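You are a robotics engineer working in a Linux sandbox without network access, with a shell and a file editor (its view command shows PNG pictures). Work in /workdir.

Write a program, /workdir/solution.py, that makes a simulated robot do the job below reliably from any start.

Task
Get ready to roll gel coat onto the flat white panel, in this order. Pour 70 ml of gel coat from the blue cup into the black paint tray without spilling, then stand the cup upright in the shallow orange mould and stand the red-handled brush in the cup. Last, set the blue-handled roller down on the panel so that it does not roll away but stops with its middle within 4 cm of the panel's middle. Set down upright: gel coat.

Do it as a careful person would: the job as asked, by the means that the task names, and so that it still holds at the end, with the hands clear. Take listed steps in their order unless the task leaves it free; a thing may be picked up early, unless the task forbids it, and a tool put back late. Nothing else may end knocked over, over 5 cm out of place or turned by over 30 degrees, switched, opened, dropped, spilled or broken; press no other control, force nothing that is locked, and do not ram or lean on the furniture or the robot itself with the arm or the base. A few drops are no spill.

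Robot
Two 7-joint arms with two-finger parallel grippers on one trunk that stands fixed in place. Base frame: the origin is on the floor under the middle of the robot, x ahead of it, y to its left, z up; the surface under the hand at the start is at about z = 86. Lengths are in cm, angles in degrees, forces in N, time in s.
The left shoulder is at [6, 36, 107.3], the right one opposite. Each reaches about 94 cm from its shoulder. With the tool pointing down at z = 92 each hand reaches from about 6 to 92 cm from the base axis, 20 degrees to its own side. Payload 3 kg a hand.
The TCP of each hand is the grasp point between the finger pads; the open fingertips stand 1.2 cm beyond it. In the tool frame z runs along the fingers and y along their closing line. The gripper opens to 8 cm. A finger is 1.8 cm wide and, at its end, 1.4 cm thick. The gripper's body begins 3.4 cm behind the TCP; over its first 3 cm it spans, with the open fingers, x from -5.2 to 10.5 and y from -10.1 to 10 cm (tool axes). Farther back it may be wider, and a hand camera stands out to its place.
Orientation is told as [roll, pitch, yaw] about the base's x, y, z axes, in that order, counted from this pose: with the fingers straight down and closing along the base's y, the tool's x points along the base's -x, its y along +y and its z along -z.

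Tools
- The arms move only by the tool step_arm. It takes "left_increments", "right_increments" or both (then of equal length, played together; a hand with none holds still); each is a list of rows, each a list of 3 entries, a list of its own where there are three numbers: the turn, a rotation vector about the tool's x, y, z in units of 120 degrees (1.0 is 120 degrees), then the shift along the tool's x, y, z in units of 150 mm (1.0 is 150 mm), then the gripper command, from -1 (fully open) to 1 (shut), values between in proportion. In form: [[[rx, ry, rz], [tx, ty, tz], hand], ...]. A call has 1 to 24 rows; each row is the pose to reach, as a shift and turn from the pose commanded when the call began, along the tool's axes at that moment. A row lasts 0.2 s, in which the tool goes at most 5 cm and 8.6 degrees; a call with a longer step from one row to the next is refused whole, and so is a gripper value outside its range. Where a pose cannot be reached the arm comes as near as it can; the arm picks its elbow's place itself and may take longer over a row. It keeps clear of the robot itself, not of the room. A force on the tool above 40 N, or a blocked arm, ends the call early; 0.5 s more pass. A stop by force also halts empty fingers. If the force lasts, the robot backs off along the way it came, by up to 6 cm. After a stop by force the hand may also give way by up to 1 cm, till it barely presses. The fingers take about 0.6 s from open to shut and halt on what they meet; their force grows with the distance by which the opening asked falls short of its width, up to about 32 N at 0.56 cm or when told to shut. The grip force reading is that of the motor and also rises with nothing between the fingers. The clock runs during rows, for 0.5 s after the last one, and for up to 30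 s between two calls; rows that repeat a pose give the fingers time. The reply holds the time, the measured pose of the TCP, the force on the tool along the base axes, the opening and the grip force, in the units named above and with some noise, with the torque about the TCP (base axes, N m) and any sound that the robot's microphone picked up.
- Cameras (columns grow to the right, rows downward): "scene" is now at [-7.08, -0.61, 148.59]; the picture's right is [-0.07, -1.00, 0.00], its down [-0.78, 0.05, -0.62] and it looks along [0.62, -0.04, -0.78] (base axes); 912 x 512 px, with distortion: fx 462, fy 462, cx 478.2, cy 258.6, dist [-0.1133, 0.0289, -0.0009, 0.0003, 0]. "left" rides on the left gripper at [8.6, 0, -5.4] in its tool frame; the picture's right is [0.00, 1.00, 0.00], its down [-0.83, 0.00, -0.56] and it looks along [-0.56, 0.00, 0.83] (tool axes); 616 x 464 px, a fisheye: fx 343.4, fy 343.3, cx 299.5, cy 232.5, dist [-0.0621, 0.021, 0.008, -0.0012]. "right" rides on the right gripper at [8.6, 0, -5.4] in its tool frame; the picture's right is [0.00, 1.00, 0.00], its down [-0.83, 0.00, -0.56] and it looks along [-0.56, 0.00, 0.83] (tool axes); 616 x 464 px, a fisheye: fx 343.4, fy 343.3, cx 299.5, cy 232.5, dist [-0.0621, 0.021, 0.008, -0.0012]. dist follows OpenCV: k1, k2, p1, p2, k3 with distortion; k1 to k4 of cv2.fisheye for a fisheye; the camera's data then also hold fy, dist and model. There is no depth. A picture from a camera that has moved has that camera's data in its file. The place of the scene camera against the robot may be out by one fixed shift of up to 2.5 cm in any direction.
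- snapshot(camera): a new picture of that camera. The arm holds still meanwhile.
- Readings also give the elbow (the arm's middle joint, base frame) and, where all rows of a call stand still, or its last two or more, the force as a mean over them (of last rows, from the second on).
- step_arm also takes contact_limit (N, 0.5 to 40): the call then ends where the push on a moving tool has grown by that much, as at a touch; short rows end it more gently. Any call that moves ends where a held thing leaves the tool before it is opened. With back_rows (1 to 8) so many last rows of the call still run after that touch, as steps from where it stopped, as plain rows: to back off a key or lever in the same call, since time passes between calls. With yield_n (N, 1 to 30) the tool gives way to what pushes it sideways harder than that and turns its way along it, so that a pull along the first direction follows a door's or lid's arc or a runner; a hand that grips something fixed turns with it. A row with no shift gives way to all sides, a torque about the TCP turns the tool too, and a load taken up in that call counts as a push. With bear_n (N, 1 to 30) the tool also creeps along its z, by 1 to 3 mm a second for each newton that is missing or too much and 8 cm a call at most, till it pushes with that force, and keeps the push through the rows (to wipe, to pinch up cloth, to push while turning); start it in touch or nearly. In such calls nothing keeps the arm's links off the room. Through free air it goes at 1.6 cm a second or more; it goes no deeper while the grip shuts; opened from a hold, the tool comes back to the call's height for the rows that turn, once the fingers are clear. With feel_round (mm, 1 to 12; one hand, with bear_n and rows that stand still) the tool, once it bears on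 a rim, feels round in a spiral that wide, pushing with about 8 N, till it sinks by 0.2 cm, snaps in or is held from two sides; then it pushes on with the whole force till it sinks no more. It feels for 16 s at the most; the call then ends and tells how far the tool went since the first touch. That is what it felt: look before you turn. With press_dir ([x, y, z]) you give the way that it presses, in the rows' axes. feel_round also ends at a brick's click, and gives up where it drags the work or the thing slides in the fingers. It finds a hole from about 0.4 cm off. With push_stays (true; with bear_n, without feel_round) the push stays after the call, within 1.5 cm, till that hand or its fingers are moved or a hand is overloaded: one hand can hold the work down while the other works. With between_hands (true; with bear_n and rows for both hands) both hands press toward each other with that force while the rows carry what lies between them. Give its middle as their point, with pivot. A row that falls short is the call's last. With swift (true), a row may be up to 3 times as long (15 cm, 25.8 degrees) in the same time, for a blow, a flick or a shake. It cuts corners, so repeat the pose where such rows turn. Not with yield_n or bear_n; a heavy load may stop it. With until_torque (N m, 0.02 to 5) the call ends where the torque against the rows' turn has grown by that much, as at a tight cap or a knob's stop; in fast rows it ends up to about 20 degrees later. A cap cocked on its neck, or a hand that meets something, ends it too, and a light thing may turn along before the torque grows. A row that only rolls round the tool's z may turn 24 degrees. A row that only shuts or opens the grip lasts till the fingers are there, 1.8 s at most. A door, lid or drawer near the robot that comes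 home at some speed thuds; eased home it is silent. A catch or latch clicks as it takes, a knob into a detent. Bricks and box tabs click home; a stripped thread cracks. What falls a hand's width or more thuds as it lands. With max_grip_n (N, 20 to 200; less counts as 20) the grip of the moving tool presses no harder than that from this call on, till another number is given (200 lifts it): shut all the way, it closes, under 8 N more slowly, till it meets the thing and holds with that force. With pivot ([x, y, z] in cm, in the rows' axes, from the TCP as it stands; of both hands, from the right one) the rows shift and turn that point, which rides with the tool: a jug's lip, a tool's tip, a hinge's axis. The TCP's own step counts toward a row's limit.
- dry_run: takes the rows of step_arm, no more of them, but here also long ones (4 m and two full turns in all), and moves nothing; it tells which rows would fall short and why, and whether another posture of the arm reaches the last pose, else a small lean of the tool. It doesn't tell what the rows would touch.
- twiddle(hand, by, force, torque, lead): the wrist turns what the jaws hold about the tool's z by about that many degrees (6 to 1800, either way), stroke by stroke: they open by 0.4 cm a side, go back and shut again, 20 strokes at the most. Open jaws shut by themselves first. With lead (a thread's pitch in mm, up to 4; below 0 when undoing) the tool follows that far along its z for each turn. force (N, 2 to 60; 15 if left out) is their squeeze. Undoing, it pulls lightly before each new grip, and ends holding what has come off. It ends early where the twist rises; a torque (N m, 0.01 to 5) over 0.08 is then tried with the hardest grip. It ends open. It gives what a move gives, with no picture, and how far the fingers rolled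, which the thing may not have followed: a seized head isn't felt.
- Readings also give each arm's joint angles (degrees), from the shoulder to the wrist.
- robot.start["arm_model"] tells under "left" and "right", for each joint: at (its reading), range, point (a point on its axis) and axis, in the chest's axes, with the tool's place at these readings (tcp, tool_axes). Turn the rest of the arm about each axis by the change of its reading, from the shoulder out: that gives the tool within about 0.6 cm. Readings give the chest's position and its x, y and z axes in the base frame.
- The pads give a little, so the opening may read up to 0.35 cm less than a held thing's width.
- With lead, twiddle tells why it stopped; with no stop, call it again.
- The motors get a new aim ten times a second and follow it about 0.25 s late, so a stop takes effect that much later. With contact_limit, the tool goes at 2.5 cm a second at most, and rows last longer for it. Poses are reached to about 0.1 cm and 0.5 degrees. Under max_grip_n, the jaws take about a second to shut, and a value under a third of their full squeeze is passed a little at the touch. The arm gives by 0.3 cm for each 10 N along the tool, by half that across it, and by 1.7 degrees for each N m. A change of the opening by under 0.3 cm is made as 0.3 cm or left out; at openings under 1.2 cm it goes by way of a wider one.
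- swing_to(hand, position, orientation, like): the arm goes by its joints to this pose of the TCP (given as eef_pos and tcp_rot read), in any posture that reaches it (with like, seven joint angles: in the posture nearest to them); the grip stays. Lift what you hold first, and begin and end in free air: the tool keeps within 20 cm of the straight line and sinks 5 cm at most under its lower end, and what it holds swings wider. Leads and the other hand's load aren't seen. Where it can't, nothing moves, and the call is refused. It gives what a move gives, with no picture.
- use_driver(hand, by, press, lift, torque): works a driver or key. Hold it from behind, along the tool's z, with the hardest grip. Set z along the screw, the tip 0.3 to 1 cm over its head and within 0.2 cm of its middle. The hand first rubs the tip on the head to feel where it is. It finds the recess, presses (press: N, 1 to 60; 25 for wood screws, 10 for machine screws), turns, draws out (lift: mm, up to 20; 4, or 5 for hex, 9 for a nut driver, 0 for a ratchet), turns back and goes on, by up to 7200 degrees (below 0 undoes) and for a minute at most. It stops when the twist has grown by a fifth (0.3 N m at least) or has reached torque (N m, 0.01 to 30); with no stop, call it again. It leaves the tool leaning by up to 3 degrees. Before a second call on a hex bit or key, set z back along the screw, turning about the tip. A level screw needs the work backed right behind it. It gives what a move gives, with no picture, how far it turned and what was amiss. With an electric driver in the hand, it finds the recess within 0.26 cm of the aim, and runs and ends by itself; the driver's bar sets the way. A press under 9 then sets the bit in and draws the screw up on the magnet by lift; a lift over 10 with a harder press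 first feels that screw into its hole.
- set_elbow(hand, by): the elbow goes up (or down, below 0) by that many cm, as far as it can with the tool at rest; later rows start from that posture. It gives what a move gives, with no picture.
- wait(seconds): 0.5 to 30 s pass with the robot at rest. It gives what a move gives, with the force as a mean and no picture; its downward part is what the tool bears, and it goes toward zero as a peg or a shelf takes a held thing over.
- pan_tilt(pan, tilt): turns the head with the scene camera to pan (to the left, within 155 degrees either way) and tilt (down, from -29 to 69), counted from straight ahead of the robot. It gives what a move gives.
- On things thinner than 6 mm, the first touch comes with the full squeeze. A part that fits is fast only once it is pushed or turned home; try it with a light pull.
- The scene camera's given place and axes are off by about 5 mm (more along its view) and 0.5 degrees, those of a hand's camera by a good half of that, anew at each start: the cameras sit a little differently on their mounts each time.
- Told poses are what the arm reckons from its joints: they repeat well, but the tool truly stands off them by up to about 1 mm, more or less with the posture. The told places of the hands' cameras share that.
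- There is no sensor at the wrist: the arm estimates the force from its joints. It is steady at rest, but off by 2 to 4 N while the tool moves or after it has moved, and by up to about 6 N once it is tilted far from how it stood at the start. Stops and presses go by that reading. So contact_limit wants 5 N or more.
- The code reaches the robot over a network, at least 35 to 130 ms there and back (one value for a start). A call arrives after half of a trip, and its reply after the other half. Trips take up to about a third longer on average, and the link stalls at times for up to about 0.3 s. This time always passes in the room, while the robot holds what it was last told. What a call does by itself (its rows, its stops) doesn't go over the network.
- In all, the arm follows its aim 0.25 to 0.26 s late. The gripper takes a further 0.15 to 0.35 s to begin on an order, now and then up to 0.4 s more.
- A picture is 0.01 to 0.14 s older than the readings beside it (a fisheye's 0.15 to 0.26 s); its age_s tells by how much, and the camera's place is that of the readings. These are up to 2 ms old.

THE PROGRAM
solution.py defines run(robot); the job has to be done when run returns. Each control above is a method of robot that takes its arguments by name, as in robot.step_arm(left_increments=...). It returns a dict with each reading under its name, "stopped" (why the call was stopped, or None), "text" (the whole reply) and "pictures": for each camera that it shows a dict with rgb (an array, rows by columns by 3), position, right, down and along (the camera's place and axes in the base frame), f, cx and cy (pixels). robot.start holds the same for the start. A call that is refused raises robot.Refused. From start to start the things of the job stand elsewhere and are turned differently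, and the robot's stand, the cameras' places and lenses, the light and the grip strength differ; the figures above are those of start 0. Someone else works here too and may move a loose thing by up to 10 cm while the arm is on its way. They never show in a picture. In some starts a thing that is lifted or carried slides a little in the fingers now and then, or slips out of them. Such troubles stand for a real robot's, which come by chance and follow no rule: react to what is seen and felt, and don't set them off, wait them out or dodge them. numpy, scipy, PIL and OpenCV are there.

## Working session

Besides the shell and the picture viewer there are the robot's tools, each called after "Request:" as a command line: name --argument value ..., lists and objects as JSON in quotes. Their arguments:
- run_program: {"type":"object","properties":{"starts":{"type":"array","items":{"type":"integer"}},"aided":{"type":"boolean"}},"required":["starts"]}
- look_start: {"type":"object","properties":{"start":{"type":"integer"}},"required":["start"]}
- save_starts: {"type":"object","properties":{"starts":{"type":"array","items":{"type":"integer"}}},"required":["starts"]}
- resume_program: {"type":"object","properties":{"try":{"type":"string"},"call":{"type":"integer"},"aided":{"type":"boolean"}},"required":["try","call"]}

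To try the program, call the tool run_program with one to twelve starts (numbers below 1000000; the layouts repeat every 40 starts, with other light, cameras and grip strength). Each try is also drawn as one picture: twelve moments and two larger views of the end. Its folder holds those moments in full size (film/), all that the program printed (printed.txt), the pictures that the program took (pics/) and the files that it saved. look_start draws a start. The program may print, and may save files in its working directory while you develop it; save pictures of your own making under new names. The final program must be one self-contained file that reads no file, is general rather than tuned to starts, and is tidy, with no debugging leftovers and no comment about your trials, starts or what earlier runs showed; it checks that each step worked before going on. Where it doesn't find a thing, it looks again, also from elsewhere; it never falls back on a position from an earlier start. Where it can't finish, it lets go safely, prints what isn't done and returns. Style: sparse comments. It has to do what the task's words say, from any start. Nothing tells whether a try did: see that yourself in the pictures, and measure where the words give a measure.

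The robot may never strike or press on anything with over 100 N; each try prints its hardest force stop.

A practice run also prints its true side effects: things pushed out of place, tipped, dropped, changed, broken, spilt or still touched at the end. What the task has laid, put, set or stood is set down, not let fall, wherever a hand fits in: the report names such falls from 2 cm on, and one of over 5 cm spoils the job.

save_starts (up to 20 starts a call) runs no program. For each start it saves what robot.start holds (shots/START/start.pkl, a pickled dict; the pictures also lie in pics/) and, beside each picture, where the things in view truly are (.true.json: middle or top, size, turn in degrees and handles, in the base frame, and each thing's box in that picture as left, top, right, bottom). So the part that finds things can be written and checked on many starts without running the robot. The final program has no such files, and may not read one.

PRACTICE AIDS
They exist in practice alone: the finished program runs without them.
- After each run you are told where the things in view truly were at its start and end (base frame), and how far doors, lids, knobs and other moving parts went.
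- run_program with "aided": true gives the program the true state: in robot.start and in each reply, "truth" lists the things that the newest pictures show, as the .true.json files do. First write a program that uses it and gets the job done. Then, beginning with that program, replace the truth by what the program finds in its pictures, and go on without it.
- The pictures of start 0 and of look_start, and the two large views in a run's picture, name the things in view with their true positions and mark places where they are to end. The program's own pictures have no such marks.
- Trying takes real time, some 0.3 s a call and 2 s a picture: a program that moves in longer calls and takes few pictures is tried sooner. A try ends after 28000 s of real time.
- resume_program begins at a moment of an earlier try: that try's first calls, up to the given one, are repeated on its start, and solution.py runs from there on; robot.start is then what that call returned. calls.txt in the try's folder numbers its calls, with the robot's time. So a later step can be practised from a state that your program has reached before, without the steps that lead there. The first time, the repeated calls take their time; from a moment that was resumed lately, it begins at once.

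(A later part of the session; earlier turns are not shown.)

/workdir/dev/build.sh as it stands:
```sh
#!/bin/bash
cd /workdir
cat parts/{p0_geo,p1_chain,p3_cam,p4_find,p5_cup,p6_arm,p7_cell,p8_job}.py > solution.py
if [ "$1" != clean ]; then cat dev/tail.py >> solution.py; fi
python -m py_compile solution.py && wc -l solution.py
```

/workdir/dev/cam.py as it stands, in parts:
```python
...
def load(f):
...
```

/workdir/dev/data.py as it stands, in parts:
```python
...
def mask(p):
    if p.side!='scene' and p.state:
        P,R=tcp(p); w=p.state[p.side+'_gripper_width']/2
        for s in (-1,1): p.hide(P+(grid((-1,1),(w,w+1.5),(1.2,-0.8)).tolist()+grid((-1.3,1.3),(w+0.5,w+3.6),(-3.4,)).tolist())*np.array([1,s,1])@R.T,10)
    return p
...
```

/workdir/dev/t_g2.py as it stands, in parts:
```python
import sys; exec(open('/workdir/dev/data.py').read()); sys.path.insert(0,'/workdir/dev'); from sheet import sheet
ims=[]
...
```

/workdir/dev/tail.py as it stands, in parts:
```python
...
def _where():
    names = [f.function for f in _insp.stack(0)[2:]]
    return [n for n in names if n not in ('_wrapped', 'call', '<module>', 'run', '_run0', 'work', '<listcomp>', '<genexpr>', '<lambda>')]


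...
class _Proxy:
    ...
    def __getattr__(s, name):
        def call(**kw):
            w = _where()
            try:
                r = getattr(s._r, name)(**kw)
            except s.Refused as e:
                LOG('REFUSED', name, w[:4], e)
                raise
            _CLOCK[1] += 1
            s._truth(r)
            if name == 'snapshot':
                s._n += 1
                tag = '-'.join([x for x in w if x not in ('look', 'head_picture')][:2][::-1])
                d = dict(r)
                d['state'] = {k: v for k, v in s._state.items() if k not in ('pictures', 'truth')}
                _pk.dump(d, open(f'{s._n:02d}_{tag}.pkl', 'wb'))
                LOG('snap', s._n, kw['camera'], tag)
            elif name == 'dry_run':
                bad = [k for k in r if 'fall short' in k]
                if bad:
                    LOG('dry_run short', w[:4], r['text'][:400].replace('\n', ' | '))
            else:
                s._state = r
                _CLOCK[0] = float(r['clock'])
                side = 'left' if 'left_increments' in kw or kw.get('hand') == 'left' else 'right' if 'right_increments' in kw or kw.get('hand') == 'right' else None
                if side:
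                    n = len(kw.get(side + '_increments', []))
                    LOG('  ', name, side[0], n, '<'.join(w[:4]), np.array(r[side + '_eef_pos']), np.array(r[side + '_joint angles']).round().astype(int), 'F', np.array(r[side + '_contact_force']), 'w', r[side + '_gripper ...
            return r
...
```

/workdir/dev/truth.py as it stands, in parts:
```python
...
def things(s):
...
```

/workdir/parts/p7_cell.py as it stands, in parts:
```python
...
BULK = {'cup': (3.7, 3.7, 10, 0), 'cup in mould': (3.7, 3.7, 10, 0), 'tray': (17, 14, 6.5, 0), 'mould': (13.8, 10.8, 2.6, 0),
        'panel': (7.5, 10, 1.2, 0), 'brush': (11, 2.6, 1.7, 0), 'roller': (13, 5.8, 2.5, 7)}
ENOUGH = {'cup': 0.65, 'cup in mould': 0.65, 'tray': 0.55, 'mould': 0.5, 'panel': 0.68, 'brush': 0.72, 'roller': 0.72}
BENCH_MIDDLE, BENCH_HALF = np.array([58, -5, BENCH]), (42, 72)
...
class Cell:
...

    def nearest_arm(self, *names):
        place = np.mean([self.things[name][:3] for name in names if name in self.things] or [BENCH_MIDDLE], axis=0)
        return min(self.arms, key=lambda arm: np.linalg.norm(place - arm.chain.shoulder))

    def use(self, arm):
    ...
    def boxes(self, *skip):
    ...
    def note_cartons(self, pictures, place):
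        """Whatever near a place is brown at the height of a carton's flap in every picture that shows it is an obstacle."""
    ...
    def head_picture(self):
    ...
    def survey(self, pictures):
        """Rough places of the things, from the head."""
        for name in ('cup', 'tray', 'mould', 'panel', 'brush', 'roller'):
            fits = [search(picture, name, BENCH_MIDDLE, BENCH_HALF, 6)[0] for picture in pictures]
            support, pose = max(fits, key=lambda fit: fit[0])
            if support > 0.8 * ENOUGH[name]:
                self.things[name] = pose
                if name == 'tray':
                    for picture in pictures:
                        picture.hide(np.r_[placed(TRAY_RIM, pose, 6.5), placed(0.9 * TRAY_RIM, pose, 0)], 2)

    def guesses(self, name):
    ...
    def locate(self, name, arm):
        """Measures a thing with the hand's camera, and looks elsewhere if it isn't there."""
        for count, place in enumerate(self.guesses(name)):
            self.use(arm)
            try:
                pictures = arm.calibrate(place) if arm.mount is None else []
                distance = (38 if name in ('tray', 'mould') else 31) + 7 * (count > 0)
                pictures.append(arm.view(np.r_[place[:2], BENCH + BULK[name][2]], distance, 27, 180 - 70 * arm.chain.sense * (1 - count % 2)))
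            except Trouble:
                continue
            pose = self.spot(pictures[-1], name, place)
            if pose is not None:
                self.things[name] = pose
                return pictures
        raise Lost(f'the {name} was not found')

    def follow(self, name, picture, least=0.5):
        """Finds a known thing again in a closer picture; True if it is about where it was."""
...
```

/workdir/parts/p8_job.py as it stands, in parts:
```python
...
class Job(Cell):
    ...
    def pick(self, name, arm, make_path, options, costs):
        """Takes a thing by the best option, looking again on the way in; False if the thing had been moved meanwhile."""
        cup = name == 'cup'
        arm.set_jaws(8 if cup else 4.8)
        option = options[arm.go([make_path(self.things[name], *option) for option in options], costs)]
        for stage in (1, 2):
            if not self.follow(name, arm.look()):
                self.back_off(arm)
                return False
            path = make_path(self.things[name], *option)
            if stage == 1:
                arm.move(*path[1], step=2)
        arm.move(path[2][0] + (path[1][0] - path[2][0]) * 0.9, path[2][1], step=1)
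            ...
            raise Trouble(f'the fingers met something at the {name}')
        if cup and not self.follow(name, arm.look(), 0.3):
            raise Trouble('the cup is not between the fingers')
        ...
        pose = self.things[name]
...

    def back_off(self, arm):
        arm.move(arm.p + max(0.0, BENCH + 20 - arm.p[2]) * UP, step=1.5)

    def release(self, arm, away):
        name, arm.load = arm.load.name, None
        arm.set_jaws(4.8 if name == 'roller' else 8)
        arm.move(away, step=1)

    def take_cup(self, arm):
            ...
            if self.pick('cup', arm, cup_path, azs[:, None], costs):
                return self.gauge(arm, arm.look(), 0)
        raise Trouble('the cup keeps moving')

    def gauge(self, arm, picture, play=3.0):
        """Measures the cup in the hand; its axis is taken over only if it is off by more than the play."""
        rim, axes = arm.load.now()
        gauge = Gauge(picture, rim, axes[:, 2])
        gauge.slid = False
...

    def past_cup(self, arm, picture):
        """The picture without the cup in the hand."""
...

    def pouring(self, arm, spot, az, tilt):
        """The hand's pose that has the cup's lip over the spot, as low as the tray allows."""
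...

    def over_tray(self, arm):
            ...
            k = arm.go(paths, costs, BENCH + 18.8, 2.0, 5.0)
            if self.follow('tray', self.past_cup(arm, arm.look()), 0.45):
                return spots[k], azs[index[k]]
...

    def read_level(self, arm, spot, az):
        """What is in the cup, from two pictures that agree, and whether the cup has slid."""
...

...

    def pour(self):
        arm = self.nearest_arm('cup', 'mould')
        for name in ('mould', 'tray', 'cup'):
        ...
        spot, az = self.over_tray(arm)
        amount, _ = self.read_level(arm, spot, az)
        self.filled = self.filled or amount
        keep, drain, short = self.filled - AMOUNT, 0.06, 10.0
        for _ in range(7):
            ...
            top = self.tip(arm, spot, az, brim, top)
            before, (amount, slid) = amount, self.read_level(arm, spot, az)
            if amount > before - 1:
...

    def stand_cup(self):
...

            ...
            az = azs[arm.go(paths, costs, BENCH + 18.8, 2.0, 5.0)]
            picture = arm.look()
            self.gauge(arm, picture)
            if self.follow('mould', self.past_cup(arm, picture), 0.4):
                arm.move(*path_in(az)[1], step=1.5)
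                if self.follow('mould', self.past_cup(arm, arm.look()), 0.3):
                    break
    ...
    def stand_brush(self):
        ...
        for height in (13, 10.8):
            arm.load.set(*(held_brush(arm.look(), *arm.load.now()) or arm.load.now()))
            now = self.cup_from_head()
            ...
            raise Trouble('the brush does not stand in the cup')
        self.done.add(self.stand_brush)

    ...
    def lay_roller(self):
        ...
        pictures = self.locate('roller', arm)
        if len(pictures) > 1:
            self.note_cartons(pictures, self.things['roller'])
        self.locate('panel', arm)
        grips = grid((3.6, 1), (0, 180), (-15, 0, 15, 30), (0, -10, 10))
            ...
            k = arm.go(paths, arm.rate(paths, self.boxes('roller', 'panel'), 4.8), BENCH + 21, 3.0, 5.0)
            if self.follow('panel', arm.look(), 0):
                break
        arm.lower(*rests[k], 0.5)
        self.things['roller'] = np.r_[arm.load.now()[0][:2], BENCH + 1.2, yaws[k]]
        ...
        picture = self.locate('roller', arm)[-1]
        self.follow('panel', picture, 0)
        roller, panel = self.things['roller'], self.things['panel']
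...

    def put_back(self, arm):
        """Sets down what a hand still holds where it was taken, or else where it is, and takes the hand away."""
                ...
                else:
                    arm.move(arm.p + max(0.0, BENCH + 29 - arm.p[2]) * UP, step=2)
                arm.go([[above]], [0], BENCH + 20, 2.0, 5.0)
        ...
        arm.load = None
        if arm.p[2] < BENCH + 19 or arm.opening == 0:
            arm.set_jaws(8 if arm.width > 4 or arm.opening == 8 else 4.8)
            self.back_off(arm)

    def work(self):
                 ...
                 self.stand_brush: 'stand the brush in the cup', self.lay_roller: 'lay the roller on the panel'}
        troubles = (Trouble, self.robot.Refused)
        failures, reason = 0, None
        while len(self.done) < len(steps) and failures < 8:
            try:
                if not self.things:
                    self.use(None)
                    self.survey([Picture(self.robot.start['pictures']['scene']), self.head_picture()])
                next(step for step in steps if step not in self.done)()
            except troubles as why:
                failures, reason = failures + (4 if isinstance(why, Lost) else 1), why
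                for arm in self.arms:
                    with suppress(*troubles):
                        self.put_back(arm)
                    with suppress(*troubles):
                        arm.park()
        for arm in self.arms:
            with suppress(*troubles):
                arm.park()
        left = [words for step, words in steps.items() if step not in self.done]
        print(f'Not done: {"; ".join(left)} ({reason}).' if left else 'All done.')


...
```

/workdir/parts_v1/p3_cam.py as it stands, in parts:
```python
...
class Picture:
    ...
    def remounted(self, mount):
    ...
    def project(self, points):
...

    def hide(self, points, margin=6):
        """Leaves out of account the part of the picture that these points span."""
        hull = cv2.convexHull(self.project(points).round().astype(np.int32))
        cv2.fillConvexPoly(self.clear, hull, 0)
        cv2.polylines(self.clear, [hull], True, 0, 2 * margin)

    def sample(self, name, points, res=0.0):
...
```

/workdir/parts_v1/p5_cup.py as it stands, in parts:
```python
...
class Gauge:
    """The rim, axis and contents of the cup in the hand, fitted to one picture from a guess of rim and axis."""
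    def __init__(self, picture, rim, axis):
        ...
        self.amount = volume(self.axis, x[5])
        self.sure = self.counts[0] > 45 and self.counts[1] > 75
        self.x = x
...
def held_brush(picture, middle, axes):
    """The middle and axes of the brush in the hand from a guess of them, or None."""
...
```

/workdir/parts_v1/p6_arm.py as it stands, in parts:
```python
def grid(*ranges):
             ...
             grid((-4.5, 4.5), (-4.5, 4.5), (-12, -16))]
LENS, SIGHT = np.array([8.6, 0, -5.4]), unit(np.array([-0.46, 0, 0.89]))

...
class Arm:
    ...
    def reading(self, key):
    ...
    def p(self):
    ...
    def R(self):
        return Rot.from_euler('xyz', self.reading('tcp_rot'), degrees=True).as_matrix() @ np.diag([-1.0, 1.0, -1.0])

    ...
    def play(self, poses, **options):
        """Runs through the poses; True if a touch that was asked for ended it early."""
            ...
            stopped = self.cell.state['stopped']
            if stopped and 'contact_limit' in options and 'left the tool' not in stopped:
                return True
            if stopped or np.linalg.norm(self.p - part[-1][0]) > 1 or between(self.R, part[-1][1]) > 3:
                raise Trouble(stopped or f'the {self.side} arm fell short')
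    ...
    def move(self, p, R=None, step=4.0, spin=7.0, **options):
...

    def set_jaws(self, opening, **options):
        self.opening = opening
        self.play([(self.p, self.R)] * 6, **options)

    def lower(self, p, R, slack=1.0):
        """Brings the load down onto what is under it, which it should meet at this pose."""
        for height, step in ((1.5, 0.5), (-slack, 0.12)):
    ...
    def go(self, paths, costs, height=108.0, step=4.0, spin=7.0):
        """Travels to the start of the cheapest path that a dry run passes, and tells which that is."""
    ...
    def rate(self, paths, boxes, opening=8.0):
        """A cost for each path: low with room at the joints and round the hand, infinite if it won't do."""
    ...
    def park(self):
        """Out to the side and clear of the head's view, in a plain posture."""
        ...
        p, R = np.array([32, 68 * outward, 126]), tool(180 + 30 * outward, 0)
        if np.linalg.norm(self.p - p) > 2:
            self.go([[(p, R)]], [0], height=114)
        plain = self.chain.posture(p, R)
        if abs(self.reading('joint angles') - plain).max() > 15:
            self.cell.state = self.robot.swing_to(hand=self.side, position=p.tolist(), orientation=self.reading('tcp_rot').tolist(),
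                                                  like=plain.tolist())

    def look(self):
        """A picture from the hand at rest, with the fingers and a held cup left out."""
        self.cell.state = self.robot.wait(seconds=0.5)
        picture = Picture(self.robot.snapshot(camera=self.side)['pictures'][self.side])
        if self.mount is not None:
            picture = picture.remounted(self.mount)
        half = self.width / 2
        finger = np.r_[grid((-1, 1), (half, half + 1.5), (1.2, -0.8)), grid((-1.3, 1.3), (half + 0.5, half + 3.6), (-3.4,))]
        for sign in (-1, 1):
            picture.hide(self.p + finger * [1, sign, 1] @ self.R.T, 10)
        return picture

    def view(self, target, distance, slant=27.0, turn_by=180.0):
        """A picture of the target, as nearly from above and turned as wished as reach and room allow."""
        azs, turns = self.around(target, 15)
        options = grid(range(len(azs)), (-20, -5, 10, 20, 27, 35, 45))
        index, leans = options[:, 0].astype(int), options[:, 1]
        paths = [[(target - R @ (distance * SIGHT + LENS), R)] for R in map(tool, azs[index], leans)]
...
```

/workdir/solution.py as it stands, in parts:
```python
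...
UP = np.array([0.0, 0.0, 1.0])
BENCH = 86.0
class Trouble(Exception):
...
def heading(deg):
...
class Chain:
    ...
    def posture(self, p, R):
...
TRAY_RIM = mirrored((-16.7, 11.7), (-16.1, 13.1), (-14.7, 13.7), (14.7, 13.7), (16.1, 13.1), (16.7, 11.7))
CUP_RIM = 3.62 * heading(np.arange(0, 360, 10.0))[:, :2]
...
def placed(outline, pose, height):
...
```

```bash
cd /workdir; python - <<'EOF'
def sub(f,*pairs):
    s=open(f).read()
    for a,b in zip(pairs[::2],pairs[1::2]):
        assert s.count(a)==1,(f,a,s.count(a)); s=s.replace(a,b)
    open(f,'w').write(s)
sub('parts/p5_cup.py',"self.counts[0] > 45 and self.counts[1] > 75","self.counts[0] > 90 and self.counts[1] > 75")
sub('parts/p3_cam.py','''    def hide(self, points, margin=6):
        """Leaves out of account the part of the picture that these points span."""
        hull = cv2.convexHull(self.project(points).round().astype(np.int32))
        cv2.fillConvexPoly(self.clear, hull, 0)
        cv2.polylines(self.clear, [hull], True, 0, 2 * margin)
''','''    def without(self, points, margin):
        """The picture with the part that these points span left out of account."""
        other, hull = copy.copy(self), cv2.convexHull(self.project(points).round().astype(np.int32))
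        other.clear = cv2.polylines(cv2.fillConvexPoly(self.clear.copy(), hull, 0), [hull], True, 0, 2 * margin)
        return other
''')
sub('parts/p6_arm.py','''            if stopped and 'contact_limit' in options and 'left the tool' not in stopped:
                return True
''','''            if stopped and 'left the tool' in stopped:
                self.load = None
            elif stopped and 'contact_limit' in options:
                return True
''',
'''        self.play([(self.p, self.R)] * 6, **options)
''','''        self.play([(self.p, self.R)] * 6, **options)
        if self.width < opening - 0.8:
            raise Trouble(f'the {self.side} fingers do not open')
''',
'''        if np.linalg.norm(self.p - p) > 2:
            self.go([[(p, R)]], [0], height=114)
        plain = self.chain.posture(p, R)
        if abs(self.reading('joint angles') - plain).max() > 15:
            self.cell.state = self.robot.swing_to(hand=self.side, position=p.tolist(), orientation=self.reading('tcp_rot').tolist(),
                                                  like=plain.tolist())

    def look(self):
        """A picture from the hand at rest, with the fingers and a held cup left out."""
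        self.cell.state = self.robot.wait(seconds=0.5)
        picture = Picture(self.robot.snapshot(camera=self.side)['pictures'][self.side])
        if self.mount is not None:
            picture = picture.remounted(self.mount)
        half = self.width / 2
        finger = np.r_[grid((-1, 1), (half, half + 1.5), (1.2, -0.8)), grid((-1.3, 1.3), (half + 0.5, half + 3.6), (-3.4,))]
        for sign in (-1, 1):
            picture.hide(self.p + finger * [1, sign, 1] @ self.R.T, 10)
        return picture
''','''        if np.linalg.norm(self.p - p) > 2:
            try:
                self.go([[(p, R)]], [0], height=114)
            except Trouble:
                self.rise(34)
        plain = self.chain.posture(p, R)
        if abs(self.reading('joint angles') - plain).max() > 15:
            angles = Rot.from_matrix(R @ AT_ZERO).as_euler('xyz', degrees=True)
            self.cell.state = self.robot.swing_to(hand=self.side, position=p.tolist(), orientation=angles.tolist(), like=plain.tolist())

    def snapshot(self, rest=0.5):
        self.cell.state = self.robot.wait(seconds=rest)
        picture = Picture(self.robot.snapshot(camera=self.side)['pictures'][self.side])
        return picture if self.mount is None else picture.remounted(self.mount)

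    def look(self):
        """A picture from the hand, with the fingers and what they hold left out."""
        picture, half = self.snapshot(), self.width / 2
        finger = np.r_[grid((-1, 1), (half, half + 1.5), (1.2, -0.8)), grid((-1.3, 1.3), (half + 0.5, half + 3.6), (-3.4,))]
        parts = [finger, finger * [1, -1, 1]] + ([self.load.point + HULLS[self.load.name] @ self.load.axes.T] if self.load else [])
        for part in parts:
            picture = picture.without(self.p + part @ self.R.T, 10)
        return picture
''',
"@ np.diag([-1.0, 1.0, -1.0])","@ AT_ZERO",
"LENS, SIGHT =","""HULLS = {'cup': np.r_[placed(CUP_RIM, np.zeros(4), 0), placed(0.8 * CUP_RIM, np.zeros(4), -10)],
         'roller': np.r_[grid((-2, 6), (-1.3, 1.3), (0,)), grid((17, 20), (-6, 6), (0,))]}
AT_ZERO = np.diag([-1.0, 1.0, -1.0])
LENS, SIGHT =""",
'''    def set_jaws(self''','''    def rise(self, height):
        self.move(self.p + max(0.0, BENCH + height - self.p[2]) * UP, step=1.5)

    def set_jaws(self''')
sub('parts/p7_cell.py','''                    for picture in pictures:
                        picture.hide(np.r_[placed(TRAY_RIM, pose, 6.5), placed(0.9 * TRAY_RIM, pose, 0)], 2)
''','''                    hull = np.r_[placed(TRAY_RIM, pose, 6.5), placed(0.9 * TRAY_RIM, pose, 0)]
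                    pictures = [picture.without(hull, 2) for picture in pictures]
''',
"'roller': (13, 5.8, 2.5, 7)}","'roller': (13, 5.8, 2.5, 7),\n        'brush in cup': (6, 6, 23, 0)}",
'''    def nearest_arm(self, *names):
        place = np.mean([self.things[name][:3] for name in names if name in self.things] or [BENCH_MIDDLE], axis=0)
        return min(self.arms, key=lambda arm: np.linalg.norm(place - arm.chain.shoulder))
''','''    def nearest_arm(self, place):
        return min(self.arms, key=lambda arm: np.linalg.norm(place - arm.chain.shoulder))

    def arm_for(self, *names):
        return self.nearest_arm(np.mean([self.things[name][:3] for name in names if name in self.things] or [BENCH_MIDDLE], axis=0))
''',
'''            self.use(arm)
            try:
''','''            arm = self.use(arm if count < 2 else self.nearest_arm(place))
            try:
''')
s=open('parts/p8_job.py').read()
s=s.replace('self.nearest_arm(','self.arm_for(').replace('self.back_off(arm)','arm.rise(20)')
open('parts/p8_job.py','w').write(s)
def cut(a,b): return s[s.index(a):s.index(b)]
sub('parts/p8_job.py',
cut("    def back_off","    def release"),"",
cut("    def past_cup","    def pouring"),"",
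"self.gauge(arm, arm.look(), 0)","self.gauge(arm, 0)",
"def gauge(self, arm, picture, play=3.0):","def gauge(self, arm, play=3.0):",
"Gauge(picture, rim, axes[:, 2])","Gauge(arm.snapshot(1.5), rim, axes[:, 2])",
"self.follow('tray', self.past_cup(arm, arm.look()), 0.45)","self.follow('tray', arm.look(), 0.4)",
cut("    def read_level","    def pour(self)"),'''    def dry_spots(self, arm, az):
        """Places for the cup's lip at which the camera has the tray's dry ribs behind the cup, the handiest first."""
        tray = self.things['tray']
        spots = placed(grid((6, 9, 12), (-12, -8, -4, 0, 4, 8, 12)), tray, 0) + 11 * heading(az)
        costs = arm.rate([[self.pouring(arm, spot, az, tilt) for tilt in (0, 45)] for spot in spots], self.boxes('cup'))
        costs += 0.1 * np.linalg.norm(spots - tray[:3], axis=1)
        return [spots[k] for k in np.argsort(costs) if costs[k] < np.inf]

    def read_level(self, arm, az):
        """What is in the cup, from two pictures that agree, and whether the cup has slid."""
        amounts, slid = [], False
        for spot, tilt in zip(self.dry_spots(arm, az), (0, 0, 0, 6, 0, 10, 0)):
            arm.move(*self.pouring(arm, spot, az, tilt), step=1.5, spin=3)
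            gauge = self.gauge(arm)
            slid |= gauge.slid
            if gauge.sure:
                for amount in amounts:
                    if abs(gauge.amount - amount) < 1.5:
                        return (gauge.amount + amount) / 2, slid
                amounts.append(gauge.amount)
        if not amounts:
            raise Trouble('the level in the cup cannot be read')
        return np.median(amounts), slid

    def tip(self, arm, spot, az, brim, top):
        """Tilts the cup past its brim to the top tilt for a while and back; less far if it slides on the way."""
        check = min(45, brim - 12)
        arm.move(*self.pouring(arm, self.dry_spots(arm, az)[0], az, 0), step=1.5, spin=3)
        arm.play([self.pouring(arm, self.dry_spots(arm, az)[0], az, tilt) for tilt in np.linspace(0, check, 13)[1:]])
        top -= 1.5 * self.gauge(arm, 3.5).slid
        arm.move(*self.pouring(arm, spot, az, check), step=1.2, spin=3)
        rise = np.r_[np.linspace(check, brim - 2, 9), np.linspace(brim - 2, top, 11)[1:]]
        arm.play([self.pouring(arm, spot, az, tilt) for tilt in rise])
        self.state = self.robot.wait(seconds=8)
        arm.play([self.pouring(arm, spot, az, tilt) for tilt in np.linspace(top, 0, 20)[1:]])
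        return top

''',
"amount, _ = self.read_level(arm, spot, az)","amount, _ = self.read_level(arm, az)",
"amount, self.read_level(arm, spot, az)","amount, self.read_level(arm, az)",
"AMOUNT, 0.06, 10.0","AMOUNT, 0.09, 10.0",
'''            picture = arm.look()
            self.gauge(arm, picture)
            if self.follow('mould', self.past_cup(arm, picture), 0.4):
''','''            self.gauge(arm)
            if self.follow('mould', arm.look(), 0.4):
''',
"self.past_cup(arm, arm.look()), 0.3","arm.look(), 0.3",
"held_brush(arm.look(),","held_brush(arm.snapshot(),",
"        self.done.add(self.stand_brush)","        self.things['brush in cup'] = cup\n        self.done.add(self.stand_brush)",
'''        if len(pictures) > 1:
            self.note_cartons(pictures, self.things['roller'])
''','''        if len(pictures) < 2:
            pictures.append(arm.view(self.things['roller'][:3], 40, 0))
        self.note_cartons(pictures, self.things['roller'])
''',
"            if self.follow('panel', arm.look(), 0):\n                break\n","            if self.follow('panel', arm.look(), 0.3):\n                break\n        else:\n            raise Trouble('the panel keeps moving')\n",
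"self.follow('panel', picture, 0)","self.follow('panel', picture, 0.3)",
'''        load = arm.load
        if load and arm.width > 1.5:''','''        self.state, load = self.robot.wait(seconds=1), arm.load
        if load and arm.width > 1.5:''',
"arm.move(arm.p + max(0.0, BENCH + 29 - arm.p[2]) * UP, step=2)","arm.rise(29)",
'''        if arm.p[2] < BENCH + 19 or arm.opening == 0:
            arm.set_jaws(8 if arm.width > 4 or arm.opening == 8 else 4.8)
            arm.rise(20)
''','''        if arm.opening == 0 and arm.width > 0.3:
            arm.set_jaws(min(8, arm.width + 2.5))
        arm.rise(20)
        arm.set_jaws(8)
''')
s=open('parts/p8_job.py').read()
s=s.replace('''        check = min(45, brim - 12)
        arm.move(*self.pouring(arm, self.dry_spots(arm, az)[0], az, 0), step=1.5, spin=3)
        arm.play([self.pouring(arm, self.dry_spots(arm, az)[0], az, tilt) for''','''        check, dry = min(45, brim - 12), self.dry_spots(arm, az)[0]
        arm.move(*self.pouring(arm, dry, az, 0), step=1.5, spin=3)
        arm.play([self.pouring(arm, dry, az, tilt) for''')
open('parts/p8_job.py','w').write(s)
EOF
cat > dev/ed.py <<'EOF'
def sub(f,*pairs):
    f='/workdir/parts/'+f if '/' not in f else f
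    s=open(f).read()
    for a,b in zip(pairs[::2],pairs[1::2]):
        if isinstance(a,tuple): a=s[s.index(a[0]):s.index(a[1],s.index(a[0]))]
        assert s.count(a)==1,(f,a,s.count(a)); s=s.replace(a,b)
    open(f,'w').write(s)
EOF
python - <<'EOF'
import sys; sys.path.insert(0,'/workdir/dev'); from ed import sub
sub('/workdir/dev/data.py',"for s in (-1,1): p.hide(P+","for s in (-1,1): p=p.without(P+")
sub('/workdir/dev/tail.py',"'<lambda>')]","'<lambda>', '_run_code', '_run_module_as_main')]","('look', 'head_picture')","('look', 'head_picture', 'snapshot')")
EOF
grep -n "hide(" parts/*.py; dev/build.sh; python -m pyflakes solution.py 2>&1 | head
```

```text
1350 solution.py
python3.13: No module named pyflakes
```

```bash
cd /workdir; python - <<'EOF'
import sys; sys.path.insert(0,'/workdir/dev'); from ed import sub
sub('p6_arm.py',"         'roller': np.r_","         'brush': grid((-11, 11), (-2.6, 2.6), (0,)),\n         'roller': np.r_")
sub('p8_job.py',("        troubles = (Trouble","        left = [words"),'''        troubles = (Trouble, self.robot.Refused)
        failures, reason, upset = 0, None, False
        while len(self.done) < len(steps) and failures < 9:
            try:
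                if upset:
                    for arm in self.arms:
                        self.put_back(arm)
                        arm.park()
                if not self.things:
                    self.use(None)
                    self.survey([Picture(self.robot.start['pictures']['scene']), self.head_picture()])
                next(step for step in steps if step not in self.done)()
                upset = False
            except troubles as why:
                failures, reason, upset = failures + (5 if isinstance(why, Lost) else 1), why, True
        for arm in self.arms:
            with suppress(*troubles):
                self.put_back(arm)
            with suppress(*troubles):
                arm.park()
''')
EOF
dev/build.sh
```

```text
1353 solution.py
```

Request:
run_program --starts '[0,1,2,3,5,14]' --aided true

```text
start 0: the program ran to its end; ended at 701 s after 393 calls; force stops 0; side effects: none; picture: runs/013_start0/film.png
truly, at the start (base frame, cm): gel coat cup middle [50.6, 17.1, 91.0], turned 160.0 degrees; paint tray middle [45.7, -4.9, 89.2], turned 173.0 degrees; mould top [59.4, 35.1, 86.6], turned 177.0 degrees; laminating brush middle [34.0, 32.5, 86.8], turned -91.0 degrees; resin roller middle [57.5, -49.1, 87.2], turned -26.0 degrees; fibreglass panel middle [76.3, -1.8, 86.6], turned 165.0 degrees; hatch mould middle [59.4, 35.1, 87.3], turned 177.0 degrees; fume fan vanes middle [98.4, -7.1, 112.5], turned to 0.0 degrees (shut 0.0, open 180.0); mixing cup middle [84.5, 39.0, 91.0], turned -90.0 degrees; resin jug middle [83.3, 53.0, 93.2], turned 100.0 degrees; mixing cup middle [86.5, 29.0, 91.0], turned -90.0 degrees
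truly, at the end (base frame, cm): gel coat cup middle [59.6, 35.0, 91.6], turned 164.0 degrees; paint tray middle [45.7, -4.9, 89.2], turned 173.0 degrees; mould top [59.4, 35.1, 86.6], turned 177.0 degrees; laminating brush middle [59.6, 34.9, 98.0], turned -76.0 degrees; resin roller middle [74.5, -2.3, 88.4], turned 40.0 degrees; fibreglass panel middle [76.3, -1.8, 86.6], turned 165.0 degrees; front carton flap middle [47.0, -95.3, 97.9], turned to 214.2 degrees (shut 0.0, open 190.0)
truly, parts that move: fume fan vanes turns from 0 (shut) to 180 (open) degrees: 0 at the start, 0 to 0 on the way, 0 at the end; vice jaw slides from 0 (shut) to 80 (open) mm: 0 at the start, 0 to 0 on the way, 0 at the end; front carton flap turns from 0 (shut) to 190 (open) degrees: 214.2 at the start, 214.2 to 214.2 on the way, 214.2 at the end; resin scale tare button slides from 0 (shut) to 2 (open) mm: -0 at the start, -0 to -0 on the way, -0 at the end; fume fan speed dial turns from 0 (shut) to 120 (open) degrees: 0 at the start, 0 to 0 on the way, 0 at the end; vent cock turns from 0 (shut) to 90 (open) degrees: 0 at the start, 0 to 0 on the way, 0 at the end; pump switch turns from 0 (shut) to 90 (open) degrees: 0 at the start, 0 to 0 on the way, 0 at the end; left carton flap turns from 0 (shut) to 190 (open) degrees: 200.2 at the start, 200.2 to 200.2 on the way, 200.2 at the end
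All done.

start 1: the program ran to its end; ended at 441 s after 247 calls; force stops 0; side effects: none; picture: runs/013_start1/film.png
truly, at the start (base frame, cm): gel coat cup middle [35.0, 15.0, 91.0], turned -90.0 degrees; paint tray middle [40.0, -10.0, 89.2], turned -90.0 degrees; mould top [55.8, 29.8, 86.6], turned 80.0 degrees; laminating brush middle [26.7, 29.6, 86.8], turned -159.0 degrees; resin roller middle [37.0, -42.9, 87.2], turned 72.0 degrees; fibreglass panel middle [65.6, -7.0, 86.6], turned -177.0 degrees; fume fan vanes middle [88.5, -2.1, 112.5], turned to 0.0 degrees (shut 0.0, open 180.0); hatch mould middle [55.8, 29.8, 87.3], turned 80.0 degrees; roller drum middle [41.2, -31.4, 87.2], turned to 0.9 degrees (shut 0.0, open 360.0); fume fan speed dial middle [85.7, -1.3, 90.7], turned to 0.0 degrees (shut 0.0, open 120.0); wax sponge middle [85.0, -21.5, 87.3]; fume fan middle [92.5, -3.1, 105.9], turned -105.0 degrees; black cable middle [75.5, -39.9, 86.4]
truly, at the end (base frame, cm): gel coat cup middle [56.0, 29.8, 91.6], turned -100.0 degrees; paint tray middle [40.0, -10.0, 89.2], turned -90.0 degrees; mould top [55.8, 29.8, 86.6], turned 80.0 degrees; laminating brush middle [56.3, 31.7, 97.8], turned -100.0 degrees; resin roller middle [64.2, -8.2, 88.4], turned 56.0 degrees; fibreglass panel middle [65.6, -7.0, 86.6], turned -177.0 degrees; front carton flap middle [37.0, -90.3, 97.9], turned to 214.2 degrees (shut 0.0, open 190.0); left carton flap middle [59.1, -65.0, 99.0], turned to 200.2 degrees (shut 0.0, open 190.0); wiring bag middle [58.3, -82.2, 96.7]; rubber mallet middle [33.0, -79.7, 88.6], turned -94.0 degrees; wiring bag middle [58.3, -82.2, 92.8], turned -89.0 degrees
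truly, parts that move: fume fan vanes turns from 0 (shut) to 180 (open) degrees: 0 at the start, 0 to 0 on the way, 0 at the end; roller drum turns from 0 (shut) to 360 (open) degrees: 0.9 at the start, 0.9 to 7.5 on the way, 7.4 at the end; fume fan speed dial turns from 0 (shut) to 120 (open) degrees: 0 at the start, 0 to 0 on the way, 0 at the end; front carton flap turns from 0 (shut) to 190 (open) degrees: 214.2 at the start, 214.2 to 214.2 on the way, 214.2 at the end; left carton flap turns from 0 (shut) to 190 (open) degrees: 200.2 at the start, 200.2 to 200.2 on the way, 200.2 at the end; catalyst pump slides from 0 (shut) to 13 (open) mm: -0 at the start, -0 to -0 on the way, -0 at the end; resin scale tare button slides from 0 (shut) to 2 (open) mm: -0 at the start, -0 to -0 on the way, -0 at the end; vice jaw slides from 0 (shut) to 80 (open) mm: 0 at the start, 0 to 0 on the way, 0 at the end
All done.

start 2: the program ran to its end; ended at 537 s after 277 calls; force stops 0; side effects: none; picture: runs/013_start2/film.png
truly, at the start (base frame, cm): gel coat cup middle [32.7, 20.8, 91.0], turned 79.0 degrees; paint tray middle [43.1, -5.5, 89.2], turned -1.0 degrees; mould top [64.5, 27.4, 86.6], turned 177.0 degrees; laminating brush middle [38.2, 36.1, 86.8], turned -133.0 degrees; resin roller middle [53.1, -49.8, 87.2], turned -106.0 degrees; fibreglass panel middle [75.1, -14.8, 86.6], turned 168.0 degrees; hatch mould middle [64.5, 27.4, 87.3], turned 177.0 degrees; mixing cup middle [84.5, 39.0, 91.0], turned -90.0 degrees
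truly, at the end (base frame, cm): gel coat cup middle [64.4, 27.3, 91.6], turned 29.0 degrees; paint tray middle [43.1, -5.5, 89.2], turned -1.0 degrees; mould top [64.5, 27.4, 86.6], turned 177.0 degrees; laminating brush middle [64.1, 29.2, 97.8], turned -82.0 degrees; resin roller middle [73.4, -16.2, 88.4], turned 40.0 degrees; fibreglass panel middle [75.1, -14.8, 86.6], turned 168.0 degrees; vice jaw middle [30.0, 87.0, 93.0], slid to 0.0 (shut 0.0, open 8.0); front carton flap middle [47.0, -95.3, 97.9], turned to 214.2 degrees (shut 0.0, open 190.0)
truly, parts that move: vice jaw slides from 0 (shut) to 80 (open) mm: 0 at the start, 0 to 0 on the way, 0 at the end; front carton flap turns from 0 (shut) to 190 (open) degrees: 214.2 at the start, 214.2 to 214.2 on the way, 214.2 at the end; roller drum turns from 0 (shut) to 360 (open) degrees: 0.9 at the start, -64.5 to 9.7 on the way, 9.6 at the end; catalyst pump slides from 0 (shut) to 13 (open) mm: -0 at the start, -0 to -0 on the way, -0 at the end; resin scale tare button slides from 0 (shut) to 2 (open) mm: -0 at the start, -0 to -0 on the way, -0 at the end; fume fan vanes turns from 0 (shut) to 180 (open) degrees: 0 at the start, 0 to 0 on the way, 0 at the end; fume fan speed dial turns from 0 (shut) to 120 (open) degrees: 0 at the start, 0 to 0 on the way, 0 at the end; vice screw bar turns from 0 (shut) to 200 (open) degrees: 0 at the start, 0 to 0 on the way, 0 at the end
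All done.

start 3: the program ran to its end; ended at 991 s after 577 calls; force stops 0; side effects: none; picture: runs/013_start3/film.png
truly, at the start (base frame, cm): gel coat cup middle [45.0, 5.0, 91.0], turned -90.0 degrees; paint tray middle [44.1, -18.1, 89.2], turned -178.0 degrees; mould top [65.2, 18.2, 86.6], turned -105.0 degrees; laminating brush middle [39.6, 19.7, 86.8], turned -44.0 degrees; resin roller middle [44.5, -58.9, 87.2], turned 172.0 degrees; fibreglass panel middle [75.0, -23.5, 86.6], turned 67.0 degrees; hatch mould middle [65.2, 18.2, 87.3], turned -105.0 degrees; mixing cup middle [86.5, 24.0, 91.0], turned -90.0 degrees; mixing cup middle [84.5, 34.0, 91.0], turned -90.0 degrees
truly, at the end (base frame, cm): gel coat cup middle [65.2, 18.3, 91.6], turned -99.0 degrees; paint tray middle [44.1, -18.1, 89.2], turned -178.0 degrees; mould top [65.2, 18.2, 86.6], turned -105.0 degrees; laminating brush middle [65.1, 18.3, 98.0], turned 73.0 degrees; resin roller middle [44.6, -58.1, 87.2], turned 169.0 degrees; fibreglass panel middle [75.0, -23.5, 86.6], turned 67.0 degrees; roller drum middle [32.7, -55.2, 87.2], turned to 7.3 degrees (shut 0.0, open 360.0)
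truly, parts that move: roller drum turns from 0 (shut) to 360 (open) degrees: 1.3 at the start, 1.1 to 11.6 on the way, 7.3 at the end; catalyst pump slides from 0 (shut) to 13 (open) mm: -0 at the start, -0 to -0 on the way, -0 at the end; resin scale tare button slides from 0 (shut) to 2 (open) mm: -0 at the start, -0 to -0 on the way, -0 at the end; fume fan vanes turns from 0 (shut) to 180 (open) degrees: 0 at the start, 0 to 0 on the way, 0 at the end; fume fan speed dial turns from 0 (shut) to 120 (open) degrees: 0 at the start, 0 to 0 on the way, 0 at the end; vice jaw slides from 0 (shut) to 80 (open) mm: 0 at the start, 0 to 0 on the way, 0 at the end; vice screw bar turns from 0 (shut) to 200 (open) degrees: 0 at the start, 0 to 0 on the way, 0 at the end; left carton flap turns from 0 (shut) to 190 (open) degrees: 200.2 at the start, 200.2 to 200.2 on the way, 200.2 at the end
Not done: lay the roller on the panel (the right arm has no way there).

start 5: the program ran to its end; ended at 511 s after 270 calls; force stops 0; side effects: none; picture: runs/013_start5/film.png
truly, at the start (base frame, cm): gel coat cup middle [48.4, 16.0, 91.0], turned -62.0 degrees; paint tray middle [50.0, -15.0, 89.2], turned -90.0 degrees; mould top [58.2, 40.3, 86.6], turned 176.0 degrees; laminating brush middle [39.0, 20.0, 86.8], turned -90.0 degrees; resin roller middle [52.1, -53.2, 87.2], turned 27.0 degrees; fibreglass panel middle [78.5, -23.8, 86.6], turned 1.0 degrees; roller drum middle [63.3, -48.1, 87.2], turned to 1.3 degrees (shut 0.0, open 360.0); hatch mould middle [58.2, 40.3, 87.3], turned 176.0 degrees; black cable middle [85.5, -44.9, 86.4]; mixing cup middle [86.5, 29.0, 91.0], turned -90.0 degrees; left carton flap middle [69.1, -70.0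, 99.0], turned to 200.2 degrees (shut 0.0, open 190.0)
truly, at the end (base frame, cm): gel coat cup middle [58.4, 40.4, 91.6], turned -32.0 degrees; paint tray middle [50.0, -15.0, 89.2], turned -90.0 degrees; mould top [58.2, 40.3, 86.6], turned 176.0 degrees; laminating brush middle [58.5, 40.5, 98.0], turned 71.0 degrees; resin roller middle [77.8, -22.3, 88.4], turned -53.0 degrees; fibreglass panel middle [78.5, -23.8, 86.6], turned 1.0 degrees; front carton flap middle [47.0, -95.3, 97.9], turned to 214.2 degrees (shut 0.0, open 190.0)
truly, parts that move: roller drum turns from 0 (shut) to 360 (open) degrees: 1.3 at the start, -2.4 to 1.8 on the way, -2.4 at the end; left carton flap turns from 0 (shut) to 190 (open) degrees: 200.2 at the start, 200.2 to 200.2 on the way, 200.2 at the end; front carton flap turns from 0 (shut) to 190 (open) degrees: 214.2 at the start, 214.2 to 214.2 on the way, 214.2 at the end; vent cock turns from 0 (shut) to 90 (open) degrees: 0 at the start, 0 to 0 on the way, 0 at the end; resin scale tare button slides from 0 (shut) to 2 (open) mm: -0 at the start, -0 to -0 on the way, -0 at the end; vice jaw slides from 0 (shut) to 80 (open) mm: 0 at the start, 0 to 0 on the way, 0 at the end; vice screw bar turns from 0 (shut) to 200 (open) degrees: 0 at the start, 0 to 0 on the way, 0 at the end; fume fan vanes turns from 0 (shut) to 180 (open) degrees: 0 at the start, 0 to 0 on the way, 0 at the end
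All done.

start 14: the program ran to its end; ended at 1075 s after 573 calls; force stops 0; side effects: none; picture: runs/013_start14/film.png
truly, at the start (base frame, cm): gel coat cup middle [58.9, 23.6, 91.0], turned -115.0 degrees; paint tray middle [55.2, -7.0, 89.2], turned 91.0 degrees; mould top [76.5, 35.0, 86.6], turned -90.0 degrees; laminating brush middle [50.7, 47.5, 86.8], turned -152.0 degrees; resin roller middle [48.0, -37.7, 87.3], turned -159.0 degrees; fibreglass panel middle [83.9, -4.3, 86.6], turned 161.0 degrees; hatch mould middle [76.5, 35.0, 87.3], turned -90.0 degrees
truly, at the end (base frame, cm): gel coat cup middle [76.4, 35.0, 91.6], turned -103.0 degrees; paint tray middle [55.2, -7.0, 89.2], turned 91.0 degrees; mould top [76.5, 35.0, 86.6], turned -90.0 degrees; laminating brush middle [76.6, 34.9, 98.0], turned -32.0 degrees; resin roller middle [47.8, -37.5, 87.3], turned -161.0 degrees; fibreglass panel middle [83.9, -4.3, 86.6], turned 161.0 degrees; vice jaw middle [40.0, 92.0, 93.0], slid to 0.0 (shut 0.0, open 8.0); front carton flap middle [57.0, -90.3, 97.9], turned to 214.2 degrees (shut 0.0, open 190.0)
truly, parts that move: vice jaw slides from 0 (shut) to 80 (open) mm: 0 at the start, 0 to 0 on the way, 0 at the end; vice screw bar turns from 0 (shut) to 200 (open) degrees: 0 at the start, 0 to 0 on the way, 0 at the end; front carton flap turns from 0 (shut) to 190 (open) degrees: 214.2 at the start, 214.2 to 214.2 on the way, 214.2 at the end; catalyst pump slides from 0 (shut) to 13 (open) mm: -0 at the start, -0 to -0 on the way, -0 at the end; resin scale tare button slides from 0 (shut) to 2 (open) mm: -0 at the start, -0 to -0 on the way, -0 at the end; roller drum turns from 0 (shut) to 360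 (open) degrees: 45.5 at the start, 3.3 to 49.1 on the way, 3.6 at the end; fume fan vanes turns from 0 (shut) to 180 (open) degrees: 0 at the start, 0 to 0 on the way, 0 at the end; fume fan speed dial turns from 0 (shut) to 120 (open) degrees: 0 at the start, 0 to 0 on the way, 0 at the end
Not done: lay the roller on the panel (the right arm has no way there).
```

```bash
cd /workdir; cat > dev/sum.sh <<'EOF'
#!/bin/bash
for d in "$@"; do echo "### $d"; grep -E '!! (pour|stand_cup|stand_brush|lay_roller|put_back|park)|REFUSED|read_level \(|TIP|camera_mount|(pour|stand_cup|stand_brush|lay_roller) =====|left the tool' /workdir/runs/$d/log.txt | sed -E 's/np.float64\(([-0-9]+\.[0-9])[0-9]*\)/\1/g; s/np.(False|True)_/\1/g; s/\([0-9.]+s\)$//; s/(\.[0-9]{2})[0-9]+/\1/g' | cut -c1-170; done
EOF
chmod +x dev/sum.sh; dev/sum.sh 013_start{0,1,2,3,5,14}
```

```text
### 013_start0
[  30.9 #19] camera_mount [ 0.5   0.39  0.15 -0.05 -0.02  0.03] 
[  79.2 #57] read_level (134.2, False) 
[ 107.1 #65] tip TIP (54.7, 69.1) 69.10 
[ 115.9 #71] read_level (72.5, False) 
[ 143.7 #79] tip TIP (66.1, 70.1) 70.16 
[ 160.5 #91] read_level (66.0, False) 
[ 189.0 #99] tip TIP (67.4, 69.7) 69.76 
[ 202.8 #108] read_level (65.7, False) 
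[ 231.1 #116] tip TIP (67.4, 70.0) 70.01 
[ 248.7 #128] read_level (64.5, False) 
[ 248.7 #128] pour ===== None 
[ 276.3 #145] stand_cup ===== None 
[ 316.8 #172]    step_arm l 4 play<move<stand_brush [ 34.05  36.2  100.5 ] [-34 -37  12 164  42  77  44] F [ 1.2  1.4 -1.4] w 0.0 stopped in row 4 (left hand): the held t
[ 316.8 #172] !! stand_brush Trouble stopped in row 4 (left hand): the held thing left the tool; the commanded pose is now the measured one
[ 377.6 #208]    step_arm l 4 play<move<stand_brush [ 34.51  36.69 101.71] [-36 -37  13 162  41  79  44] F [1.6 0.6 0. ] w 0.0 stopped in row 4 (left hand): the held thin
[ 377.6 #208] !! stand_brush Trouble stopped in row 4 (left hand): the held thing left the tool; the commanded pose is now the measured one
[ 427.3 #239] !! stand_brush Trouble the brush is no longer where it was
[ 531.2 #298] stand_brush ===== None 
[ 548.7 #310] camera_mount [-0.01  0.3  -0.12  0.04  0.34 -0.11] 
[ 588.3 #334]    step_arm r 22 play<go<lay_roller [ 57.08 -44.82 106.95] [-32  -6  19 125  13  60  -1] F [ 0.4 -0.4 -0.6] w 1.32 stopped in row 4 (right hand): the held t
[ 588.3 #334] !! go Trouble stopped in row 4 (right hand): the held thing left the tool; the commanded pose is now the measured one
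[ 588.3 #334] !! lay_roller Trouble stopped in row 4 (right hand): the held thing left the tool; the commanded pose is now the measured one
[ 683.3 #384] lay_roller ===== None 
### 013_start1
[  30.9 #19] camera_mount [ 0.17 -0.24  0.22 -0.29  0.11  0.19] 
[  76.4 #58] read_level (134.2, False) 
[ 103.7 #66] tip TIP (54.7, 69.0) 69.09 
[ 111.9 #72] read_level (75.9, False) 
[ 139.1 #80] tip TIP (65.5, 70.7) 70.75 
[ 147.2 #86] read_level (69.2, False) 
[ 174.6 #94] tip TIP (66.7, 71.4) 71.45 
[ 183.0 #100] read_level (66.0, False) 
[ 210.6 #108] tip TIP (67.4, 71.1) 71.10 
[ 218.7 #114] read_level (65.6, False) 
[ 218.7 #114] pour ===== None 
[ 244.2 #130] stand_cup ===== None 
[ 283.3 #161] camera_mount [-0.09  0.04  0.5   0.1  -0.08  0.13] 
[ 351.8 #198] stand_brush ===== None 
[ 424.9 #238] lay_roller ===== None 
### 013_start2
[  31.1 #19] camera_mount [-0.24  0.43 -0.18 -0.2   0.14  0.19] 
[  84.4 #58] read_level (134.7, False) 
[ 113.8 #66] tip TIP (54.6, 69.0) 69.00 
[ 132.2 #78] read_level (78.9, False) 
[ 161.2 #86] tip TIP (64.9, 71.1) 71.11 
[ 170.8 #92] read_level (70.9, False) 
[ 200.7 #100] tip TIP (66.4, 72.0) 72.06 
[ 210.3 #106] read_level (67.7, False) 
[ 240.4 #114] tip TIP (67.0, 71.9) 71.96 
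[ 250.2 #120] read_level (67.8, False) 
[ 279.6 #128] tip TIP (67.0, 72.8) 72.86 
[ 289.8 #134] read_level (66.5, True) 
[ 320.2 #142] tip TIP (67.3, 71.2) 71.27 
[ 330.2 #148] read_level (64.4, False) 
[ 330.2 #148] pour ===== None 
[ 355.4 #164] stand_cup ===== None 
[ 435.3 #213] stand_brush ===== None 
[ 451.1 #225] camera_mount [-0.14  0.08  0.3   0.06  0.21 -0.26] 
[ 520.4 #268] lay_roller ===== None 
### 013_start3
[  32.9 #19] camera_mount [ 0.33  0.03  0.28 -0.07 -0.11 -0.14] 
[  78.3 #57] read_level (134.3, False) 
[ 105.6 #65] tip TIP (54.7, 69.0) 69.08 
[ 113.2 #71] read_level (72.6, False) 
[ 140.5 #79] tip TIP (66.1, 70.1) 70.14 
[ 148.1 #85] read_level (68.8, False) 
[ 176.1 #93] tip TIP (66.8, 71.1) 71.19 
[ 184.1 #99] read_level (66.0, False) 
[ 212.3 #107] tip TIP (67.3, 71.0) 71.09 
[ 220.5 #113] read_level (65.7, False) 
[ 220.5 #113] pour ===== None 
[ 245.8 #129] stand_cup ===== None 
[ 280.1 #154] camera_mount [ 0.38 -0.29  0.24 -0.08 -0.   -0.03] 
[ 338.2 #190] stand_brush ===== None 
[ 382.3 #218] !! lay_roller Trouble the right arm has no way there
[ 454.3 #261] !! lay_roller Trouble the right arm has no way there
[ 526.0 #304] !! lay_roller Trouble the right arm has no way there
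[ 597.5 #347] !! lay_roller Trouble the right arm has no way there
[ 670.0 #390] !! lay_roller Trouble the right arm has no way there
[ 743.5 #433] !! lay_roller Trouble the right arm has no way there
[ 816.4 #476] !! lay_roller Trouble the right arm has no way there
[ 889.5 #519] !! lay_roller Trouble the right arm has no way there
[ 961.9 #562] !! lay_roller Trouble the right arm has no way there
### 013_start5
[  28.4 #19] camera_mount [ 0.39 -0.06 -0.56 -0.33 -0.3   0.65] 
[  73.4 #57] read_level (134.2, False) 
[ 100.4 #65] tip TIP (54.7, 69.0) 69.09 
[ 108.2 #71] read_level (74.7, False) 
[ 134.8 #79] tip TIP (65.7, 70.5) 70.55 
[ 143.0 #85] read_level (66.8, False) 
[ 169.8 #93] tip TIP (67.2, 70.2) 70.25 
[ 177.6 #99] read_level (66.6, False) 
[ 206.4 #107] tip TIP (67.2, 70.7) 70.70 
[ 214.9 #113] read_level (66.4, False) 
[ 242.2 #121] tip TIP (67.3, 71.2) 71.20 
[ 250.3 #127] read_level (65.9, False) 
[ 277.6 #135] tip TIP (67.4, 71.5) 71.55 
[ 286.1 #141] read_level (65.5, False) 
[ 286.1 #141] pour ===== None 
[ 314.1 #158] stand_cup ===== None 
[ 355.5 #184] camera_mount [ 0.36  0.15  0.38  0.01 -0.33 -0.16] 
[ 415.7 #219] stand_brush ===== None 
[ 493.9 #261] lay_roller ===== None 
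### 013_start14
[  34.1 #19] camera_mount [ 0.31 -0.28  0.66  0.03 -0.12  0.18] 
[  86.7 #58] read_level (134.2, False) 
[ 116.4 #66] tip TIP (54.7, 69.1) 69.10 
[ 126.0 #72] read_level (73.1, False) 
[ 155.7 #80] tip TIP (66.0, 70.2) 70.25 
[ 165.6 #86] read_level (69.2, False) 
[ 195.6 #94] tip TIP (66.7, 71.4) 71.45 
[ 205.3 #100] read_level (66.9, False) 
[ 235.8 #108] tip TIP (67.2, 71.9) 71.95 
[ 245.9 #114] read_level (63.6, False) 
[ 245.9 #114] pour ===== None 
[ 274.4 #131] stand_cup ===== None 
[ 351.0 #178] stand_brush ===== None 
[ 368.4 #190] camera_mount [ 0.13  0.1   0.74 -0.07 -0.03 -0.32] 
[ 405.0 #213] !! lay_roller Trouble the right arm has no way there
[ 485.7 #257] !! lay_roller Trouble the right arm has no way there
[ 564.4 #300] !! lay_roller Trouble the right arm has no way there
[ 644.5 #343] !! lay_roller Trouble the right arm has no way there
[ 724.0 #386] !! lay_roller Trouble the right arm has no way there
[ 804.8 #429] !! lay_roller Trouble the right arm has no way there
[ 885.2 #472] !! lay_roller Trouble the right arm has no way there
[ 964.5 #515] !! lay_roller Trouble the right arm has no way there
[1043.8 #558] !! lay_roller Trouble the right arm has no way there
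```

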